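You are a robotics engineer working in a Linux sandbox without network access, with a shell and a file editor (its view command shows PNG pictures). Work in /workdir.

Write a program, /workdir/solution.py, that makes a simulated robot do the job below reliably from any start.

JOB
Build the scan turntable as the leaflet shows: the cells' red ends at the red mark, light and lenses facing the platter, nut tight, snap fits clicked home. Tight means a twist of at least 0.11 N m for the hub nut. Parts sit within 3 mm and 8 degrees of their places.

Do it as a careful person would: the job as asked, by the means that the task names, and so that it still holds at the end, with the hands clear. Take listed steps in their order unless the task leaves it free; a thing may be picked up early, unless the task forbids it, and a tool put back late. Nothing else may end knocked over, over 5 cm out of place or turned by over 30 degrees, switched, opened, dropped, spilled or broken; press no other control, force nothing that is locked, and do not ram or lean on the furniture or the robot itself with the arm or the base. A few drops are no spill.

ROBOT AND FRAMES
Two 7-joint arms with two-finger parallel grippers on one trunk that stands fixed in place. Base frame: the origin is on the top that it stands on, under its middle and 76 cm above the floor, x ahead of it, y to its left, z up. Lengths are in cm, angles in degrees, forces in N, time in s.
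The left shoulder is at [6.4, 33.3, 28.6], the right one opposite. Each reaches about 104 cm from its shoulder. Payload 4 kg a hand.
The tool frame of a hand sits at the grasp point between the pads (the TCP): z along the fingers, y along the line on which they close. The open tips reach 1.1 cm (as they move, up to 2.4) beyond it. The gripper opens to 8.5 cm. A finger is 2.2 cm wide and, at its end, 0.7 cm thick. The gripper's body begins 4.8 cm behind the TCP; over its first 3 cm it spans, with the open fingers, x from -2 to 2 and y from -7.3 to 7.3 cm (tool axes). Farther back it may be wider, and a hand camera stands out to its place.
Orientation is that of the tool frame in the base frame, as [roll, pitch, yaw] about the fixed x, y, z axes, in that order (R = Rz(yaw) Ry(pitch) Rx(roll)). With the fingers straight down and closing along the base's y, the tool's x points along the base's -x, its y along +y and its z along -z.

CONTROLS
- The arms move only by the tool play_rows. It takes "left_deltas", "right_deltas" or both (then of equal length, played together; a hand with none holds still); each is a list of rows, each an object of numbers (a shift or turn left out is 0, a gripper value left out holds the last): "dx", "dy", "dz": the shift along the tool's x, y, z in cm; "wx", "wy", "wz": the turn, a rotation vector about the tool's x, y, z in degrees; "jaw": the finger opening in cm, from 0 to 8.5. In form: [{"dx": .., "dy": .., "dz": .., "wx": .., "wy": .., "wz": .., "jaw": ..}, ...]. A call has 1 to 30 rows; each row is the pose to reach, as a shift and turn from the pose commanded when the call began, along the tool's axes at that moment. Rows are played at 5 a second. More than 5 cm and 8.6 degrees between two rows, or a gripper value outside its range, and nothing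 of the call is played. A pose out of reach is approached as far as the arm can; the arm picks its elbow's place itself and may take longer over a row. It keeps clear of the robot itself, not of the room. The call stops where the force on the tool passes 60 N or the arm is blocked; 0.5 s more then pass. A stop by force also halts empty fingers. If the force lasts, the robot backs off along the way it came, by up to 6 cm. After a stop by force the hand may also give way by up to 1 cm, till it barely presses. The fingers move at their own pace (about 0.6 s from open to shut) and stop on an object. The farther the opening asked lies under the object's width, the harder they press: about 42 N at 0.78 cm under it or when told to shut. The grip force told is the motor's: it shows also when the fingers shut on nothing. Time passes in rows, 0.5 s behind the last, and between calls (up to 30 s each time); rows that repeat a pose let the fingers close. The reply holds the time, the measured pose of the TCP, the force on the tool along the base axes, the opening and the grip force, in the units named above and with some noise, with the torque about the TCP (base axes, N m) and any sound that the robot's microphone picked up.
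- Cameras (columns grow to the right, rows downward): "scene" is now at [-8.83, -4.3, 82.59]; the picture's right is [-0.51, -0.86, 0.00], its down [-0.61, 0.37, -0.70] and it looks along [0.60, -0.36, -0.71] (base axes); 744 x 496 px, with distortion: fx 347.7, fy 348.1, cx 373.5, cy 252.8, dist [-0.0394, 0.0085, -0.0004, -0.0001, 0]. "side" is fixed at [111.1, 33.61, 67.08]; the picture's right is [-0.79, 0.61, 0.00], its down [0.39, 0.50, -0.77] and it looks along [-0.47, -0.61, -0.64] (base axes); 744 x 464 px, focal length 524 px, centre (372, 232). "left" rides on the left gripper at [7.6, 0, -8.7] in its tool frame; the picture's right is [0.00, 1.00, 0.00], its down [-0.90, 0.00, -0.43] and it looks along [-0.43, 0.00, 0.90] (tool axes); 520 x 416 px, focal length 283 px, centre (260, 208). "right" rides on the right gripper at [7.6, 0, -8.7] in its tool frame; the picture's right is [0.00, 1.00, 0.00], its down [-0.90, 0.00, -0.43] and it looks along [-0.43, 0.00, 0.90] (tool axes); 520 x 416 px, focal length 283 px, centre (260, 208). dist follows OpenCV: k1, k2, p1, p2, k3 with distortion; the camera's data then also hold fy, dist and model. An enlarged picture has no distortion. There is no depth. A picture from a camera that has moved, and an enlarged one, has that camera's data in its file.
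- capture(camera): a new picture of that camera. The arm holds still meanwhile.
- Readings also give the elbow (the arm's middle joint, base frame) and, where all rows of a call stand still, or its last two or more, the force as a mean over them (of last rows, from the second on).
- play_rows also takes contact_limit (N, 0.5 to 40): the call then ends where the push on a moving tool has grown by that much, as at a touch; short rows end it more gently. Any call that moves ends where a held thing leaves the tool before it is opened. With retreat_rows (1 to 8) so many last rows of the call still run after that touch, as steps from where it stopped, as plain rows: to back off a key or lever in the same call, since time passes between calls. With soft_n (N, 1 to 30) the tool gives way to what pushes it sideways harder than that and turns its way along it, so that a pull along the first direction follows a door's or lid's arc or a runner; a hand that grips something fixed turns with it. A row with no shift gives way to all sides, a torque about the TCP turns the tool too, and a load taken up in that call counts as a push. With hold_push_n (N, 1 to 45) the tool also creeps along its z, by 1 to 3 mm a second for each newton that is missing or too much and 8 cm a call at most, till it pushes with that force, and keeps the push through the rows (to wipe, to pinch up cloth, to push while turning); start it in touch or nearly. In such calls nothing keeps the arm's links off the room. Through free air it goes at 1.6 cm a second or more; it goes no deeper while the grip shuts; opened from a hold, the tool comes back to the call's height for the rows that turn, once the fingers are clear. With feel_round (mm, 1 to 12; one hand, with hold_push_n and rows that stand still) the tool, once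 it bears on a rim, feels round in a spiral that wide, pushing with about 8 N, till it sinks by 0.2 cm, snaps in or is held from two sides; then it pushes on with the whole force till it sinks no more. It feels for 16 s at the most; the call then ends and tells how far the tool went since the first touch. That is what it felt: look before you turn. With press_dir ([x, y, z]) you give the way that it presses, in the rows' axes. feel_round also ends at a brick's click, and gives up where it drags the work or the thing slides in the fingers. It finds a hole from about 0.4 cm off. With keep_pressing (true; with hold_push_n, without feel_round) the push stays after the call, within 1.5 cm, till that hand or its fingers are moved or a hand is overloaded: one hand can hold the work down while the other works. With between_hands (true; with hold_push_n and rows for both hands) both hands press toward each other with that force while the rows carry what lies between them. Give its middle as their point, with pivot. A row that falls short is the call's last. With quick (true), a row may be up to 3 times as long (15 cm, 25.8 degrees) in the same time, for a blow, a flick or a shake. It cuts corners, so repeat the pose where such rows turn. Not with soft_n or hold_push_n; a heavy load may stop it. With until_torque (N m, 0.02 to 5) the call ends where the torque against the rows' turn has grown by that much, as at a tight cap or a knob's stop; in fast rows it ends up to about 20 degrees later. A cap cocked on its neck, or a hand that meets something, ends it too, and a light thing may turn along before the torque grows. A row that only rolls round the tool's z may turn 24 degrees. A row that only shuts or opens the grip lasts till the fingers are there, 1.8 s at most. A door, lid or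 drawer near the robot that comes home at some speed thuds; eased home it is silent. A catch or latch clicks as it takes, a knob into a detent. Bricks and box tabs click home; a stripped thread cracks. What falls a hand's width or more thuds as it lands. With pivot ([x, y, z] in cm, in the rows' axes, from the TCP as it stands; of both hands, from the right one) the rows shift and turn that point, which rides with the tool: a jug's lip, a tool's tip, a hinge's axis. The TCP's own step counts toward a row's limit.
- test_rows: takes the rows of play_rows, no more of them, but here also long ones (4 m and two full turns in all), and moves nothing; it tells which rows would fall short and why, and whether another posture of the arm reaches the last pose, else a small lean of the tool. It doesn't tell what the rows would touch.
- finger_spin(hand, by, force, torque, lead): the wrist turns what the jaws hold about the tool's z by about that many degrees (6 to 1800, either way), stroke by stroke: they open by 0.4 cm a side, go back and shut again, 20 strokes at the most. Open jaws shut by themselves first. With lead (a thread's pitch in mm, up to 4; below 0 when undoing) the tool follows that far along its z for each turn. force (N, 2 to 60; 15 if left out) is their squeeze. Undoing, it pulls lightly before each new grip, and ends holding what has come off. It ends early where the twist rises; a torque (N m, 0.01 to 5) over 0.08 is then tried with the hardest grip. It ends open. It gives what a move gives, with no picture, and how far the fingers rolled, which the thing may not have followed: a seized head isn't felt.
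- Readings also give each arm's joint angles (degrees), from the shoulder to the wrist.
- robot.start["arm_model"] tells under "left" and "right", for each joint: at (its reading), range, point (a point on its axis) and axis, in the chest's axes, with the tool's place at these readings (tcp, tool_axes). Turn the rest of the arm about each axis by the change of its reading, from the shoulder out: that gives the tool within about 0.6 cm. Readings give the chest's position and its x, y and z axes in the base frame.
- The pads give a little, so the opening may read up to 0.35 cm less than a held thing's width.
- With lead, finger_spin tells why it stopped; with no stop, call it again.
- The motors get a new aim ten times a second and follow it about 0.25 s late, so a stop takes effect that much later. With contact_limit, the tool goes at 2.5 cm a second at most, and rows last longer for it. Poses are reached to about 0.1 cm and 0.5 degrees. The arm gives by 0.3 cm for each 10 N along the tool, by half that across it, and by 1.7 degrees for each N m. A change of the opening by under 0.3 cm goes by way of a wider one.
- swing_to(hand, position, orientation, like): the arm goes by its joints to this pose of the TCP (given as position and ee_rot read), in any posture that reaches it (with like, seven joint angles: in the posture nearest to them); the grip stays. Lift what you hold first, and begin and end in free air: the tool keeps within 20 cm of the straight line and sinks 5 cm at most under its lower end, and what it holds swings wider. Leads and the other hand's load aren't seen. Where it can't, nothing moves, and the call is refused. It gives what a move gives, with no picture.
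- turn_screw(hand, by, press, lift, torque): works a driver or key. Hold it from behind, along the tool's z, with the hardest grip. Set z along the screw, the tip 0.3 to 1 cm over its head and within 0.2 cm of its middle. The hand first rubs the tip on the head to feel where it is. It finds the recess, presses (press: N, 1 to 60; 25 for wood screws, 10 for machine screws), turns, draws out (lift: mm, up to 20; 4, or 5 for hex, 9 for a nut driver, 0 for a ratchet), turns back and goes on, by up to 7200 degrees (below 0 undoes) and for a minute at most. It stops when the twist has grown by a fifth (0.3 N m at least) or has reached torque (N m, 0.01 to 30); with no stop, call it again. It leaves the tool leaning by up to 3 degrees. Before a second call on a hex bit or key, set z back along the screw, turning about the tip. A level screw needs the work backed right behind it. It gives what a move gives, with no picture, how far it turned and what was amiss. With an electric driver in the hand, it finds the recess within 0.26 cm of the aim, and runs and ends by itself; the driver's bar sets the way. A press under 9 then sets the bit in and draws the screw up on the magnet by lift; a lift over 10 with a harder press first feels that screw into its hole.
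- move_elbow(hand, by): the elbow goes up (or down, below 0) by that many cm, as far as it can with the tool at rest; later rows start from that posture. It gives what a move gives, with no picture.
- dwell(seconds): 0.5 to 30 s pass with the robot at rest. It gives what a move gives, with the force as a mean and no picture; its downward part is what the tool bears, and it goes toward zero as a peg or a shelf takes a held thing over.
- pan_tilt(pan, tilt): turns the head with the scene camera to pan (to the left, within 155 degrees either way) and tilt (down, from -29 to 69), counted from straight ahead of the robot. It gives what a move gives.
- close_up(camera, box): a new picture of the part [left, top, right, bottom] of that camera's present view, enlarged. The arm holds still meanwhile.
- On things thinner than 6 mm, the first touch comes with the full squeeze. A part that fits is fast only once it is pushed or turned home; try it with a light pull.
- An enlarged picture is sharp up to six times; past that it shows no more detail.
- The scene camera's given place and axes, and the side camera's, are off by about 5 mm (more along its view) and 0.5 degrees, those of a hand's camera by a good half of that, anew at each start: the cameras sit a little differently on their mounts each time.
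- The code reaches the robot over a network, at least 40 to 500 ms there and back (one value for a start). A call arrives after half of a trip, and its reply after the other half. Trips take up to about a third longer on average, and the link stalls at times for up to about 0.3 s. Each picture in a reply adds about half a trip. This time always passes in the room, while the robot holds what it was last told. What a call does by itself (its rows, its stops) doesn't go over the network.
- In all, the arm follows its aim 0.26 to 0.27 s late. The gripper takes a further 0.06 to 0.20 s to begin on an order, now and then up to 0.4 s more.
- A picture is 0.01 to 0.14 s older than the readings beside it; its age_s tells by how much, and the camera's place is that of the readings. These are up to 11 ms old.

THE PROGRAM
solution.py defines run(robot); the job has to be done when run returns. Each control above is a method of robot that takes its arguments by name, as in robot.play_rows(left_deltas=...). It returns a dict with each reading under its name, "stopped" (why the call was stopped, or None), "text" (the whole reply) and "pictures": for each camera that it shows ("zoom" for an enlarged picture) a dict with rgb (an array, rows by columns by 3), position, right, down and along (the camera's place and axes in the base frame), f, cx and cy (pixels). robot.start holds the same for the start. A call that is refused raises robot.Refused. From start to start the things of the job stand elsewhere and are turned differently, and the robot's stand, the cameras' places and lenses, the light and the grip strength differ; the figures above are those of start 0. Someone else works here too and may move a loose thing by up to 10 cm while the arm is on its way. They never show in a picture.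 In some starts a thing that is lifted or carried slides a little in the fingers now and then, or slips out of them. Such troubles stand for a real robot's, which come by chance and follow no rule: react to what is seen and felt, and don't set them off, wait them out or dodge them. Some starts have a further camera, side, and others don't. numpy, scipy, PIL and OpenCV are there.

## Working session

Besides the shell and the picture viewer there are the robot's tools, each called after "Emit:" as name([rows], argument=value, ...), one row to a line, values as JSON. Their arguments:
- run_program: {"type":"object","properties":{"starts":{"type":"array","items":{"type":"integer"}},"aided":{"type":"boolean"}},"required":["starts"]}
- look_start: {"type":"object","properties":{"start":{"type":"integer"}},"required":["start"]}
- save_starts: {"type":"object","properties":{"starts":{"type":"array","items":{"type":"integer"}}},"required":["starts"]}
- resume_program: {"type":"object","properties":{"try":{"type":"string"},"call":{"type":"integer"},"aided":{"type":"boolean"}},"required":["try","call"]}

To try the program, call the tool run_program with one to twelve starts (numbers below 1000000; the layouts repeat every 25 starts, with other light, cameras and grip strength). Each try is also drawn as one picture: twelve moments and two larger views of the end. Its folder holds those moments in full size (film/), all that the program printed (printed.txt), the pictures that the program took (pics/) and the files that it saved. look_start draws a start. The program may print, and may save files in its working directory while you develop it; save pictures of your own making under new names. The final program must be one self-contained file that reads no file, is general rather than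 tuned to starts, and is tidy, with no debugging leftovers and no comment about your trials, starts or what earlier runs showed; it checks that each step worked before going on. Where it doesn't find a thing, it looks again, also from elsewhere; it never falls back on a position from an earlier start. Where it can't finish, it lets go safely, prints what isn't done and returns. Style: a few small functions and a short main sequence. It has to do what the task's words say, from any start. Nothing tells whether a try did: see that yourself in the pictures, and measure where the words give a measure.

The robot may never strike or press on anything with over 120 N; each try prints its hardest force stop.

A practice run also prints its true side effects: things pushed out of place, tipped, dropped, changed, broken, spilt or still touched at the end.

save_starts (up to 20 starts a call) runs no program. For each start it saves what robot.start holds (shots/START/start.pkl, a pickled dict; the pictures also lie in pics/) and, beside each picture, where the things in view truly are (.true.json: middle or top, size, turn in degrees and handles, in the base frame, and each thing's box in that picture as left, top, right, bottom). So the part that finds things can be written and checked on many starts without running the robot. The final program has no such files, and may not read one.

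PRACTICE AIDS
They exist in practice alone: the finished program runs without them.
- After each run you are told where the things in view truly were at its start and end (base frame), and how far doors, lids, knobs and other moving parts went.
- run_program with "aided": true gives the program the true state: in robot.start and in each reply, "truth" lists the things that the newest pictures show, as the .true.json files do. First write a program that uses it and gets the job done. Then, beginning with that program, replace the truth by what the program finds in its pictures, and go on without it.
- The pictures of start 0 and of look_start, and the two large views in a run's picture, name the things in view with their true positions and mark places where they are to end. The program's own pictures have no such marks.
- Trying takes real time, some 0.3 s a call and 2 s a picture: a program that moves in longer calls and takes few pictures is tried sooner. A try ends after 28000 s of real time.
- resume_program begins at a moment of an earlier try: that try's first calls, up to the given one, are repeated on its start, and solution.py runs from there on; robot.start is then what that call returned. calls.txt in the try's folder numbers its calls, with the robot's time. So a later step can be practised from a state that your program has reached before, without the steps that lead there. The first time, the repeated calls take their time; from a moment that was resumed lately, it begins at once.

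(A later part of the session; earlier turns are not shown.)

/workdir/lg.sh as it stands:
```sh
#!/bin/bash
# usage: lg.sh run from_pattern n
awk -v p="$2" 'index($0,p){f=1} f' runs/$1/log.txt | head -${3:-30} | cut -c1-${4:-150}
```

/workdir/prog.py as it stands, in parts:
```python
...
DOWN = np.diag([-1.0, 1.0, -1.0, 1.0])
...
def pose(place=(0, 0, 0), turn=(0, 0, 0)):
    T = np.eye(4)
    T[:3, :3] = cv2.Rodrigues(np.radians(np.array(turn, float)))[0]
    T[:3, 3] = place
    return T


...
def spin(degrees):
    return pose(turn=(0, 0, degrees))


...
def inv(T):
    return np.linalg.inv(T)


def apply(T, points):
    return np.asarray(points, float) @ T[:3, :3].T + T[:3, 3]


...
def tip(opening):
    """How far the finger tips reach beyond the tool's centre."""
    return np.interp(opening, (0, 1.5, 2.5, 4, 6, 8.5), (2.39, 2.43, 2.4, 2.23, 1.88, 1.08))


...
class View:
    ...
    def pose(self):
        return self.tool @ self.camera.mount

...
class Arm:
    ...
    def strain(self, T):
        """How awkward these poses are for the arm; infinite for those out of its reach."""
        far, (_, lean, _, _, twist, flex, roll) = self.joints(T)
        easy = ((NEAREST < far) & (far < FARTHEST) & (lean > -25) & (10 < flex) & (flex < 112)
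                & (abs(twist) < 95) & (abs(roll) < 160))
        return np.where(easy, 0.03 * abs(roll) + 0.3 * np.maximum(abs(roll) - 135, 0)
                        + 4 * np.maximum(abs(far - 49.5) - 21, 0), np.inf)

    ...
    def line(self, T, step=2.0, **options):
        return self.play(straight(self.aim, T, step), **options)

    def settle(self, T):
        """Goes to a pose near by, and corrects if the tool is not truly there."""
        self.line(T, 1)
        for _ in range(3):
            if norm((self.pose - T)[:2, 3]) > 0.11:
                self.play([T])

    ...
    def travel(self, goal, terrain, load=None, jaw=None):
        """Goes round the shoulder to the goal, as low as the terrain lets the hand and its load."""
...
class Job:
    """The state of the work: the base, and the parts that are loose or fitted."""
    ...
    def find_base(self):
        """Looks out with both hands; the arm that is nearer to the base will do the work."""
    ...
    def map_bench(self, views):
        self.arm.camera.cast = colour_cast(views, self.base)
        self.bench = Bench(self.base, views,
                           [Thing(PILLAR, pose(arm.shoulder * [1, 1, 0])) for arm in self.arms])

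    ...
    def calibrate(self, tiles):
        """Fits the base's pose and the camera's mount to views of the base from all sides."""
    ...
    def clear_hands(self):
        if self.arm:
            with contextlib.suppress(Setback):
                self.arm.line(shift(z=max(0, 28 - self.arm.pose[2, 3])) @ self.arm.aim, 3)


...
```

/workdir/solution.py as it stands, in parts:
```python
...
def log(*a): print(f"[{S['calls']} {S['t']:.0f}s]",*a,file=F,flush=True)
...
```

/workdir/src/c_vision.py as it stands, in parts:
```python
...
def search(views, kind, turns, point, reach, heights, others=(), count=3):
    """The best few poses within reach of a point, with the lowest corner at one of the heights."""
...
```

```bash
cd /workdir; cp solution.py dev_030.py; cat prog.py > solution.py; cat >> solution.py <<'E'


def run(robot):
    job = Job(robot)
    lookouts = job.find_base()
    job.map_bench(lookouts)
    job.calibrate([])
    arm, B = job.arm, job.base.pose
    np.set_printoptions(precision=2, suppress=True)
    terrain = job.bench.terrain([job.base], 8)
    for opening, x0 in ((0, -9.2), (4.5, -7.0)):
        for side in (90, -90):
            def at(x, d):
                return B @ pose((x, 5.0, 2.2 - d + tip(opening))) @ spin(side) @ DOWN
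            if not np.isfinite(arm.strain(at(x0, 0))):
                continue
            arm.travel(at(x0, -4), terrain, jaw=opening)
            for d in (0.2, 0.5, 0.8, 1.1, 1.4, 1.7, 2.0):
                if opening and d > 1.5:
                    pass
                arm.settle(at(x0, d))
                s = arm.line(at(x0 - 1.6, d), 0.06, contact_limit=1.5)
                p = apply(inv(B), arm.pose[:3, 3])
                f = arm.force @ B[:3, :3]
                print(opening, side, d, 'tool', p, 'thick', round(p[0] + 11.04 - arm.opening / 2 - 0.015 * f[0], 2), 'F', f, bool(s), arm.opening)
                arm.line(at(x0, d), 0.5)
            arm.line(at(x0, -4), 1)
            break
    job.clear_hands()
E
```

```text
(no output)
```

Emit:
run_program(starts=[43], aided=true)

```text
start 43: the program ran to its end; ended at 154 s after 78 calls; force stops 0; side effects: none; picture: runs/031_start43/film.png
truly, at the start (base frame, cm): control card middle [24.7, -56.6, 2.6], turned 91.0 degrees; support roller middle [58.0, -39.6, 2.1], turned 45.0 degrees; support roller middle [62.2, -35.4, 2.1], turned 45.0 degrees; support roller middle [66.5, -31.1, 2.1], turned 45.0 degrees; thrust bush middle [51.6, -1.6, 0.5], turned 148.0 degrees; dotted platter middle [68.9, -4.6, 2.0], turned 45.0 degrees; gear motor middle [44.1, -56.4, 2.4], turned -164.0 degrees; drive wheel middle [31.5, -51.9, 1.8], turned 101.0 degrees; battery cell middle [54.4, -47.8, 1.6], turned -33.0 degrees; battery cell middle [46.3, -49.0, 1.6], turned 128.0 degrees; battery cover middle [26.5, -40.5, 2.2], turned 134.0 degrees; speed knob middle [34.1, -21.7, 0.9], turned -157.0 degrees; hub nut middle [71.4, -15.0, 1.9], turned 51.0 degrees; prop stage middle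 [77.0, -20.4, 2.6], turned -129.0 degrees; camera mast middle [41.8, -10.1, 6.7], turned -29.0 degrees; fill light middle [82.7, 3.1, 1.9], turned 18.0 degrees
truly, at the end (base frame, cm): control card middle [24.7, -56.6, 2.6], turned 91.0 degrees; support roller middle [58.0, -39.6, 2.1], turned 45.0 degrees; support roller middle [62.2, -35.4, 2.1], turned 45.0 degrees; support roller middle [66.5, -31.1, 2.1], turned 45.0 degrees; thrust bush middle [51.6, -1.6, 0.5], turned 148.0 degrees; dotted platter middle [68.9, -4.6, 2.0], turned 45.0 degrees; gear motor middle [44.1, -56.4, 2.4], turned -164.0 degrees; drive wheel middle [31.5, -51.9, 1.8], turned 101.0 degrees; battery cell middle [54.4, -47.8, 1.6], turned -33.0 degrees; battery cell middle [46.3, -49.0, 1.6], turned 128.0 degrees; battery cover middle [26.5, -40.5, 2.2], turned 134.0 degrees; speed knob middle [34.1, -21.7, 0.9], turned -157.0 degrees; hub nut middle [71.4, -15.0, 1.9], turned 51.0 degrees; prop stage middle [77.0, -20.4, 2.6], turned -129.0 degrees; camera mast middle [41.8, -10.1, 6.7], turned -29.0 degrees; fill light middle [82.7, 3.1, 1.9], turned 18.0 degrees
0 90 0.2 tool [-10.43   5.09   4.39] thick 0.6 F [ 0.71 -0.85  1.4 ] True 0.01
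0 90 0.5 tool [-10.41   5.06   4.07] thick 0.6 F [ 1.7  -0.28  0.6 ] True 0.01
0 90 0.8 tool [-9.9   4.99  3.79] thick 1.13 F [ 0.28 -0.14  1.5 ] True 0.01
0 90 1.1 tool [-9.8   4.98  3.59] thick 1.24 F [0.07 1.48 1.4 ] True 0.01
0 90 1.4 tool [-9.76  4.97  3.21] thick 1.26 F [ 1.2  -0.21  0.4 ] True 0.01
0 90 1.7 tool [-9.76  5.09  2.94] thick 1.28 F [-0.35 -0.07  0.  ] True 0.01
0 90 2.0 tool [-9.77  5.04  2.55] thick 1.25 F [ 0.85 -0.28  0.4 ] True 0.01
4.5 90 0.2 tool [-8.06  4.96  4.17] thick 0.68 F [ 1.34 -0.49  1.  ] True 4.55
4.5 90 0.5 tool [-8.06  4.98  3.88] thick 0.71 F [ 0.07 -0.64  0.5 ] True 4.55
4.5 90 0.8 tool [-7.5   4.97  3.59] thick 1.25 F [ 1.27 -0.42  0.6 ] True 4.55
4.5 90 1.1 tool [-7.    5.01  3.4 ] thick 1.79 F [-1.63  0.21  3.2 ] True 4.55
4.5 90 1.4 tool [-7.02  5.03  3.36] thick 1.74 F [ 0.35 -0.21  0.4 ] True 4.56
4.5 90 1.7 tool [-7.17  4.97  3.26] thick 1.62 F [ 0.71  0.28 -0.3 ] True 4.48
4.5 90 2.0 tool [-7.44  4.96  2.3 ] thick 1.38 F [ 0.57 -0.14 -0.7 ] True 4.41
```

```bash
cd /workdir; cp dev_030.py solution.py; ./lg.sh 030_start40 "== drive wheel" 24 160; echo; ./lg.sh 030_start41 "TEST refasten" 34 140; echo;  ./lg.sh 030_start46 "== motor" 30 140
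```

```text
[307 682s] == drive wheel
[315 697s]   inspect drive wheel at [-27.09   7.86  -0.34] upset 0.0 score 0.75 err [ 0.02  0.04 -0.04] moved 0.47
[315 697s]   grip w 2.4 open 3.7 cost 10 tilt 10->10 goal [-7.79  0.03  1.87] tool [-0.37  0.    2.92]
[321 709s]   in hand: seen-held [-0.08  0.02 -0.05] [-0.06  0.42  0.01] score 0.69  [-0.    0.06 -0.04]
[321 709s]   picked opening 2.33 q [ -2.  30.   8. 136.  -9.  24.   9.]
[323 715s]   in hand: seen-held [-0.08  0.02 -0.05] [-0.05  0.45  0.  ] score 0.74  [-0.05 -0.06  0.05]
[326 720s]   sink over 0.52 aside [-0.02  0.  ] F [2.1 1.9 0.5]
[327 721s]       play_rows heard: pop
[330 725s]       play_rows heard: snap
[331 727s]   sink over 0.53 aside [0.01 0.01] F [ 2.1 -0.5 -0.5]
[331 727s]   inserted [0.02 0.02 0.93] ['pop', 'snap'] F [ 2.1 -0.5 -0.5]
[333 730s]   TEST refasten
[342 747s]   refastened motor False
[350 762s]   refastened motor False
[356 772s]   base moved [0.01 0.01] [0.12] 0.70
[356 772s]   inspect drive wheel at [-7.77 -0.03  2.93] upset 0.0 score 0.74 err [-0.01 -0.01  0.03] moved 0.72
[356 772s] DONE drive wheel [ 0.03 -0.05  0.21] 0.0deg cpu 73 real 1258
[356 772s] == bush
[363 789s]   inspect bush at [15.81 14.2  -1.59] upset 0.0 score 0.56 err [-0.    0.03  0.01] moved 0.10
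[363 789s]   grip w 2.6 open 3.9 cost 0 tilt 0->0 goal [-0.    0.    1.33] tool [0.   0.   2.59]
[369 800s]   in hand: seen-held [-0.02  0.02 -0.03] [ 0.05 -0.06 -0.01] score 0.45  [-0.05 -0.03  0.01]
[369 800s]   picked opening 2.60 q [34. 54.  1. 76. -1. 50. -1.]
[371 806s]   in hand: seen-held [-0.02  0.02 -0.03] [ 0.06 -0.05 -0.01] score 0.67  [-0.04  0.01  0.07]
[375 817s]   sink over 0.02 aside [-0.01  0.06] F [ 0.4 -0.1 -0.1]

[326 752s]   TEST refasten
[329 759s]   release empty: opening 4.47 z 6.05
[331 762s]   SETBACK in grasp the fingers did not get hold of it
[335 771s]   base moved [ 0.02 -0.02] [0.07] 0.75
[341 783s]   base moved [-0.03  0.08] [0.2] 0.70
[341 783s]   inspect drive wheel at [-7.82  0.03  2.78] upset 0.0 score 0.70 err [-0.05 -0.02 -0.02] moved 0.15
[341 783s]   reviewed; fitted 6
[347 797s]   base moved [ 0.03 -0.04] [-0.2] 0.70
[347 797s]   inspect drive wheel at [-7.81 -0.    2.81] upset 0.0 score 0.73 err [-0.04  0.04  0.01] moved 0.07
[354 814s]   pressed []
[360 824s]   base moved [-0.02 -0.01] [-0.15] 0.73
[360 824s]   inspect drive wheel at [-7.8  -0.01  2.78] upset 0.0 score 0.76 err [-0.04  0.03 -0.02] moved 0.04
[360 824s]   grip w 2.4 open 3.7 cost 0 tilt 0->3 goal [-7.78 -0.01  1.85] tool [0.   0.   2.65]
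[366 836s]   in hand: seen-held [-0.05  0.03 -0.03] [0.   0.42 0.01] score 0.74  [-0.05  0.05 -0.02]
[366 836s]   picked opening 2.39 q [ -5.  36.  -6. 108.   6.  36.  -8.]
[367 839s]       play_rows heard: pop
[368 839s]   in hand: seen-held [-0.05  0.03 -0.03] [0.   0.43 0.01] score 0.73  [-0.02  0.02  0.03]
[370 844s]   sink over -0.02 aside [-0.01  0.04] F [ 1.9  0.3 -0.3]
[370 844s]   inserted [-0.01  0.03  0.38] ['pop'] F [ 1.9  0.3 -0.3]
[376 856s]       play_rows heard: pop
[377 857s]       play_rows heard: snap
[379 861s]   refastened motor False
[387 874s]   base moved [0.01 0.04] [0.12] 0.74
[387 874s]   inspect drive wheel at [-7.82  0.02  2.95] upset 0.0 score 0.79 err [-0.07 -0.01  0.05] moved 0.14
[391 886s]       play_rows heard: snap
[392 888s]   pressed ['snap']
[398 898s]   base moved [-0.   -0.04] [-0.08] 0.72
[398 898s]   inspect drive wheel at [-7.79  0.    2.79] upset 0.0 score 0.72 err [-0.06  0.04 -0.01] moved 0.16
[398 898s] DONE drive wheel [-0.05  0.    0.09] 2.8deg cpu 65 real 1425
[398 898s] == bush
[405 916s]   inspect bush at [ 33.2  -13.94  -0.68] upset 0.0 score 0.82 err [-0.01 -0.03  0.01] moved 0.07
[405 916s]   grip w 2.6 open 3.9 cost 0 tilt 0->0 goal [0.   0.   1.33] tool [0.   0.   2.59]
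[411 928s]   in hand: seen-held [-0.03  0.03 -0.03] [0.05 0.   0.  ] score 0.70  [-0.01 -0.01  0.01]
[411 928s]   picked opening 2.57 q [-51.  42.  12. 103. -14.  36.  13.]

[243 534s] == motor
[249 550s]   inspect motor at [-36.16  -8.4    0.3 ] upset 0.0 score 0.70 err [-0.01 -0.03  0.  ] moved 0.14
[249 550s]   grip w 3.2 open 4.5 cost 0 tilt 0->0 goal [-7.75  0.    0.  ] tool [0.   0.   3.07]
[255 562s]   in hand: seen-held [-0.02 -0.01  0.02] [ 0.07  0.76 -0.15] score 0.76  [0.01 0.01 0.  ]
[255 562s]   picked opening 3.19 q [ 11.  70.   0.  34.  -0.  76. -28.]
[257 568s]   in hand: seen-held [-0.02 -0.01  0.02] [ 0.06  0.81 -0.18] score 0.79  [ 0.04 -0.07  0.01]
[259 573s]       play_rows heard: snap
[259 573s]   sink over 0.02 aside [-0.07 -0.02] F [ 2.9  2.  -2.6]
[259 573s]   inserted [-0.07 -0.03  0.02] ['snap'] F [ 2.9  2.  -2.6]
[261 576s]       play_rows heard: pop
[267 586s]   base moved [-0.06 -0.01] [-0.02] 0.72
[267 586s]   inspect motor at [-7.78  0.02  1.41] upset 0.0 score 0.77 err [-0.05 -0.   -0.09] moved 0.12
[273 601s]   pressed []
[279 611s]   base moved [ 0.   -0.01] [0.] 0.71
[279 611s]   inspect motor at [-7.77 -0.01  1.48] upset 0.0 score 0.78 err [-0.04  0.03 -0.02] moved 0.09
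[286 626s]   pressed []
[292 636s]   base moved [ 0.02 -0.04] [0.06] 0.69
[292 636s]   inspect motor at [-7.78  0.    1.49] upset 0.0 score 0.78 err [-0.02  0.06 -0.01] moved 0.04
[292 636s]   grip w 3.2 open 4.5 cost 0 tilt 0->0 goal [-7.75  0.    0.  ] tool [0.   0.   3.07]
[296 647s]   release empty: opening 4.48 z 6.19
[298 650s]   SETBACK in grasp the fingers did not get hold of it
[302 658s]   base moved [-0.03  0.04] [-0.08] 0.77
[308 670s]   base moved [0.03 0.02] [-0.09] 0.71
[308 670s]   inspect motor at [-7.81 -0.04  1.48] upset 2.4 score 0.76 err [-0.02  0.01 -0.02] moved 0.10
[308 670s]   reviewed; fitted 5
[314 685s]   base moved [-0.01 -0.01] [0.02] 0.72
[314 685s]   inspect motor at [-7.77 -0.    1.44] upset 0.0 score 0.74 err [-0.06  0.01 -0.06] moved 0.10
[314 685s]   grip w 4.4 open 5.7 cost 0 tilt 0->0 goal [-7.75  0.   -0.  ] tool [0.   0.   2.91]
[322 700s]   in hand: seen-held [-0.04 -0.01 -0.02] [ 0.14  1.78 -0.41] score 0.76  [ 0.02 -0.01 -0.06]
[322 700s]   picked opening 4.44 q [-11.  38. -14. 109.  15.  34.  33.]
```

```bash
cd /workdir; python - <<'E'
import glob,re,collections,numpy as np
D=collections.defaultdict(list)
for f in sorted(glob.glob('runs/029*/log.txt')+glob.glob('runs/030*/log.txt')+glob.glob('runs/028*/log.txt')):
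    if 'start62' in f: continue
    kind=None;n=[]
    for l in open(f):
        if '== ' in l: kind=l.split('== ')[1].strip()
        m=re.search(r'sink over (\S+) aside \[(.*?)\] F \[(.*?)\]',l)
        if m: n.append((float(m[1]),np.array(m[2].split(),float),np.array(m[3].split(),float)))
        if 'inserted' in l or 'SETBACK' in l:
            if n: D[kind].append((f[5:-8],n))
            n=[]
np.set_printoptions(precision=2,suppress=True)
for k,v in D.items():
    print(k,len(v),collections.Counter(len(n) for f,n in v),'last over',np.percentile([n[-1][0] for f,n in v],[0,50,90,100]))
    for f,n in v:
        if len(n)>1: print('    ',f,' | '.join(f'{o:.2f} {a} {F}' for o,a,F in n[:4]))
E
grep -h "DONE" runs/029*/log.txt runs/030*/log.txt | python -c "
import sys,re,collections,numpy as np
D=collections.defaultdict(list)
for l in sys.stdin:
    m=re.search(r'DONE (.*?) \[(.*?)\] (\S+)deg',l); D[m[1]].append([*map(float,m[2].split()),float(m[3])])
np.set_printoptions(precision=2,suppress=True)
for k,v in D.items(): v=np.array(v); print(k,len(v),v.mean(0),v.min(0),v.max(0))"
```

```text
control card 25 Counter({1: 25}) last over [-0.05  0.    0.13  0.19]
cell 50 Counter({1: 50}) last over [0.04 0.41 0.47 0.63]
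cover 36 Counter({1: 24, 24: 12}) last over [-0.01  0.09  1.14  1.28]
     028_start49 2.39 [ 0.01 -0.07] [-1.28 -0.11  3.55] | 2.36 [-0.    0.02] [-1.11 -0.19  3.28] | 2.35 [-0.07 -0.04] [-0.81 -0.09  2.57] | 2.40 [0.07 0.09] [-0.55 -0.4   2.64]
     028_start49 1.41 [-0.02 -0.06] [-1.32  0.1   2.5 ] | 1.11 [ 0.05 -0.01] [-0.36 -0.72  3.31] | 1.04 [ 0.   -0.08] [-0.96  0.43  3.81] | 1.02 [ 0.2  -0.02] [-0.97 -0.21  3.36]
     028_start49 1.44 [-0.02 -0.08] [-0.87  0.35  3.33] | 1.03 [-0.   -0.07] [-0.76  0.34  2.65] | 1.04 [-0.02 -0.11] [-0.93  0.84  3.05] | 1.04 [ 0.09 -0.06] [-0.99 -0.09  3.12]
     028_start49 1.95 [-0.07 -0.08] [-1.26 -0.72  3.17] | 1.97 [-0.02 -0.1 ] [-1.15 -0.34  2.89] | 1.90 [-0.12 -0.17] [-0.99  0.13  2.71] | 1.96 [ 0.03 -0.03] [-0.46 -0.54  2.95]
     028_start49 2.19 [-0.11 -0.11] [-0.58 -0.42  2.33] | 2.10 [-0.12 -0.03] [-0.84  0.15  2.56] | 2.06 [-0.09 -0.1 ] [-0.07 -0.56  2.67] | 2.13 [ 0.04 -0.07] [-1.05 -0.53  3.16]
     028_start49 1.51 [ 0.01 -0.1 ] [-0.61 -0.68  2.89] | 1.28 [-0.01 -0.08] [-1.23 -1.02  3.39] | 1.26 [-0.07 -0.17] [-0.6  0.2  3. ] | 1.30 [ 0.08 -0.09] [-0.99 -1.45  3.97]
     028_start49 2.09 [ 0.   -0.05] [-0.78 -0.28  2.89] | 2.10 [-0.    0.03] [-1.05 -0.18  2.76] | 2.07 [-0.   -0.15] [-0.88  0.09  2.37] | 2.08 [0.18 0.  ] [-0.79 -0.49  2.59]
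     028_start49 2.23 [ 0.05 -0.09] [-0.49 -0.46  2.3 ] | 2.08 [0.03 0.03] [-0.28 -0.29  2.38] | 2.05 [-0.05 -0.06] [-0.22 -0.4   2.69] | 2.10 [0.07 0.01] [-0.54 -0.45  2.55]
     028_start49 2.13 [-0.04 -0.11] [-0.43 -0.26  2.1 ] | 2.01 [-0.   -0.01] [-1.12 -0.19  3.17] | 1.95 [ 0.01 -0.12] [-0.92 -0.44  3.22] | 2.02 [ 0.15 -0.07] [-1.1  -0.13  2.68]
     028_start49 2.02 [-0.11  0.  ] [-0.46  0.17  2.54] | 1.98 [-0.05  0.09] [-0.75 -0.19  2.77] | 1.97 [-0.07 -0.12] [-0.18  0.19  2.85] | 2.05 [ 0.16 -0.04] [-0.94 -0.56  2.68]
     028_start49 2.03 [-0.04 -0.02] [-0.23 -0.28  2.65] | 1.96 [-0.07  0.1 ] [-0.88  0.14  3.  ] | 2.02 [-0.14 -0.13] [ 0.   -0.38  2.57] | 2.00 [ 0.   -0.02] [-0.41 -0.39  2.54]
     028_start49 2.08 [-0.01 -0.02] [-0.47 -0.67  2.43] | 2.05 [0.05 0.03] [-1.02 -0.36  2.42] | 2.00 [-0.02 -0.09] [-1.13 -0.17  3.03] | 2.06 [0.08 0.06] [-1.04 -0.38  2.5 ]
knob 24 Counter({1: 24}) last over [-0.28 -0.04  0.05  0.17]
motor 35 Counter({1: 25, 24: 10}) last over [-0.04  0.12  0.68  0.71]
     028_start37 0.68 [0.02 0.02] [-1.08  0.    2.84] | 0.70 [0.01 0.04] [-0.64  0.23  3.  ] | 0.69 [-0.1   0.05] [-1.1   0.03  2.78] | 0.71 [-0.07 -0.13] [-0.99 -0.04  3.17]
     028_start37 0.69 [-0.03  0.01] [-1.14  0.11  3.08] | 0.71 [ 0.06 -0.03] [0.07 0.64 2.9 ] | 0.70 [-0.13  0.07] [-1.   -0.37  3.07] | 0.71 [-0.03 -0.11] [-1.14 -0.02  2.87]
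     028_start37 0.66 [-0.02 -0.01] [-0.92  0.06  2.72] | 0.70 [ 0.08 -0.04] [-0.79 -0.01  3.04] | 0.69 [-0.09  0.1 ] [-1.09  0.06  2.61] | 0.70 [-0.04 -0.13] [-1.15  0.19  2.86]
     028_start37 0.70 [-0.02 -0.02] [-0.83 -0.09  2.76] | 0.72 [ 0.09 -0.03] [-0.86  0.07  2.71] | 0.70 [-0.05  0.03] [-0.92  0.13  2.79] | 0.69 [ 0.04 -0.17] [-1.04 -0.16  2.84]
     028_start37 0.67 [-0.04 -0.05] [-0.55 -0.06  2.73] | 0.68 [ 0.07 -0.02] [-1.    0.05  3.18] | 0.70 [-0.12  0.05] [-0.79 -0.31  3.29] | 0.66 [-0.05 -0.24] [-0.86  0.16  2.63]
     028_start37 0.73 [ 0.01 -0.05] [-0.82 -0.25  3.03] | 0.69 [ 0.05 -0.04] [-0.76 -0.26  2.84] | 0.70 [-0.12  0.01] [-1.09 -0.12  2.86] | 0.71 [ 0.03 -0.19] [-0.78 -0.04  2.87]
     028_start37 0.71 [ 0.   -0.02] [-0.78 -0.05  2.7 ] | 0.71 [ 0.11 -0.05] [-0.7   0.03  3.08] | 0.69 [-0.08  0.02] [-0.53 -0.03  3.14] | 0.68 [ 0.   -0.14] [-0.97 -0.35  3.24]
     028_start37 0.70 [ 0.01 -0.04] [-0.66  0.2   2.95] | 0.70 [ 0.02 -0.02] [-0.64  0.17  2.74] | 0.68 [-0.12 -0.  ] [-0.93  0.05  2.88] | 0.70 [-0.06 -0.17] [-0.73 -0.05  2.99]
     028_start37 0.70 [-0.   -0.03] [-0.72 -0.24  2.78] | 0.69 [ 0.   -0.04] [-1.07 -0.3   2.71] | 0.68 [-0.07  0.08] [-1.05 -0.07  3.4 ] | 0.70 [ 0.05 -0.19] [-0.67 -0.18  2.59]
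     028_start37 0.70 [ 0.02 -0.01] [-0.55 -0.12  3.26] | 0.70 [ 0.14 -0.05] [-0.6  -0.09  2.92] | 0.69 [-0.06  0.02] [-0.55 -0.08  2.82] | 0.69 [ 0.01 -0.16] [-0.03  0.29  2.93]
drive wheel 23 Counter({1: 20, 2: 2, 3: 1}) last over [-0.17 -0.05  0.1   0.53]
     028_start34 0.59 [0.03 0.  ] [-0.8 -0.7  0.5] | 0.59 [0.   0.07] [-0.6 -0.6  0.2] | 0.18 [-0.02 -0.05] [-0.7  0.4 -0.2]
     030_start118 0.62 [-0.09 -0.06] [0.8 1.9 0.8] | -0.11 [ 0.   -0.04] [0.1 0.1 0.1]
     030_start40 0.52 [-0.02  0.  ] [2.1 1.9 0.5] | 0.53 [0.01 0.01] [ 2.1 -0.5 -0.5]
bush 22 Counter({1: 22}) last over [-0.01  0.03  0.13  0.14]
roller 66 Counter({1: 65, 3: 1}) last over [-0.16 -0.02  0.16  0.31]
     030_start118 1.33 [ 0.12 -0.04] [-1.08 -0.37  3.33] | 1.31 [ 0.08 -0.04] [-1.5  -0.47  3.59] | -0.07 [ 0.04 -0.09] [-2.61  0.76  1.46]
platter 22 Counter({1: 20, 3: 1, 2: 1}) last over [-0.01  0.02  0.08  0.13]
     029_start35 2.29 [-0.03  0.2 ] [-0.81 -0.14  2.38] | 2.28 [0.   0.16] [-0.85  0.03  2.47] | 0.02 [-0.04 -0.06] [-0.6  0.3  0.9]
     030_start48 2.26 [0.17 0.12] [-0.61  0.06  2.66] | 0.02 [0.06 0.05] [ 0.23 -0.73 -0.48]
nut 22 Counter({1: 19, 2: 2, 3: 1}) last over [-0.02  0.03  0.06  0.12]
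     028_start26 0.53 [ 0.03 -0.02] [-1.47 -0.14  3.09] | 0.02 [-0.02  0.04] [ 0.4 -0.6 -0.5]
     030_start41 0.49 [ 0.04 -0.03] [-0.08 -2.06  3.18] | 0.56 [ 0.12 -0.08] [-0.98  0.07  3.95] | 0.01 [-0.01  0.05] [ 0.5 -0.2  1.4]
     030_start48 0.61 [-0.06 -0.2 ] [-1.01 -0.08  3.94] | 0.04 [ 0.01 -0.01] [ 0.6 -0.3  0.4]
stage 22 Counter({1: 17, 3: 3, 2: 2}) last over [-0.05  0.06  0.15  0.78]
     029_start35 0.73 [0.06 0.03] [ 0.17 -0.37  3.21] | 0.72 [0.08 0.13] [-0.33 -0.49  3.39] | 0.17 [-0.04  0.02] [ 0.01 -0.33  0.15]
     029_start39 0.76 [0.04 0.06] [-0.46 -0.33  3.61] | 0.77 [0.04 0.11] [ 0.29 -0.58  3.34] | 0.07 [-0.04  0.01] [ 0.11 -0.1   0.46]
     030_start118 0.75 [-0.06 -0.06] [-0.92 -0.31  3.68] | 0.09 [0.04 0.08] [-0.2 -1.   0.5]
     030_start40 0.76 [ 0.22 -0.04] [-0.47  1.08  2.87] | 0.75 [ 0.18 -0.04] [-0.81  0.    3.32] | 0.01 [-0.01 -0.05] [ 0.25 -0.02  0.72]
     030_start47 0.72 [-0.08  0.05] [-0.65 -0.36  3.54] | -0.05 [-0.08 -0.01] [-1.1  0.5 -1.3]
mast 22 Counter({1: 22}) last over [0.   0.11 0.16 1.96]
light 22 Counter({1: 19, 2: 3}) last over [-0.06  0.06  0.16  0.72]
     028_start32 0.76 [-0.03 -0.09] [-0.48  1.6   3.  ] | 0.06 [-0.01 -0.03] [-0.2  0.1  1.3]
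     029_start33 0.86 [-0.13 -0.04] [-0.7  -0.37  3.54] | 0.72 [ 0.06 -0.03] [-1.28  0.69  2.97]
     030_start47 0.85 [-0.12 -0.12] [-1.16 -0.68  3.12] | 0.06 [-0.01  0.02] [-0.9  0.4 -0.1]
camera head 22 Counter({1: 19, 2: 3}) last over [0.42 0.55 0.63 0.71]
     028_start26 0.80 [-0.22  0.07] [-0.87 -0.19  2.99] | 0.51 [-0.02  0.02] [ 2.09 -1.16  3.  ]
     029_start28 0.84 [0.16 0.07] [-0.9  -0.39  3.44] | 0.42 [-0.04  0.04] [-3.7  -4.45  3.47]
     029_start35 0.84 [ 0.18 -0.01] [-0.04  0.6   3.13] | 0.57 [0.01 0.03] [-2.54 -2.73  2.61]
control card 21 [-0.02  0.    0.03  0.13] [-0.07 -0.05 -0.02  0.  ] [0.06 0.08 0.12 0.4 ]
cell 36 [-0.06 -0.   -0.02  0.27] [-0.09 -0.07 -0.15  0.  ] [-0.03  0.05  0.09  1.  ]
cover 18 [0.   0.   0.04 0.11] [-0.04 -0.06 -0.01  0.  ] [0.04 0.04 0.09 0.4 ]
knob 18 [ 0.02 -0.03  0.03  0.  ] [-0.05 -0.11 -0.03  0.  ] [0.09 0.02 0.11 0.  ]
motor 18 [-0.03  0.03 -0.06  0.99] [-0.06 -0.01 -0.19  0.1 ] [0.01 0.08 0.02 2.8 ]
drive wheel 17 [ 0.   -0.02  0.08  0.52] [-0.05 -0.06  0.02  0.  ] [0.04 0.03 0.21 2.8 ]
bush 17 [ 0.02 -0.01  0.05  0.  ] [-0.07 -0.06 -0.01  0.  ] [0.09 0.06 0.1  0.  ]
roller 54 [-0.    0.02 -0.01  1.33] [-0.07 -0.11 -0.09  0.  ] [0.09 0.14 0.1  3.6 ]
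platter 17 [ 0.03 -0.    0.01  0.  ] [-0.06 -0.08 -0.05  0.  ] [0.09 0.09 0.05 0.  ]
nut 17 [ 0.    0.02 -0.59  0.  ] [-0.03 -0.02 -0.64  0.  ] [ 0.03  0.03 -0.54  0.  ]
stage 17 [0.   0.01 0.   0.  ] [-0.08 -0.09 -0.05  0.  ] [0.07 0.08 0.03 0.  ]
mast 17 [0.03 0.   0.05 0.4 ] [-0.01 -0.09  0.    0.  ] [0.08 0.06 0.09 1.3 ]
light 17 [-0.03  0.01  0.01  1.68] [-0.08 -0.05 -0.06  0.2 ] [0.03 0.07 0.08 3.5 ]
camera head 17 [0.   0.01 0.06 0.54] [-0.06 -0.08 -0.02  0.  ] [0.05 0.08 0.15 1.5 ]
```

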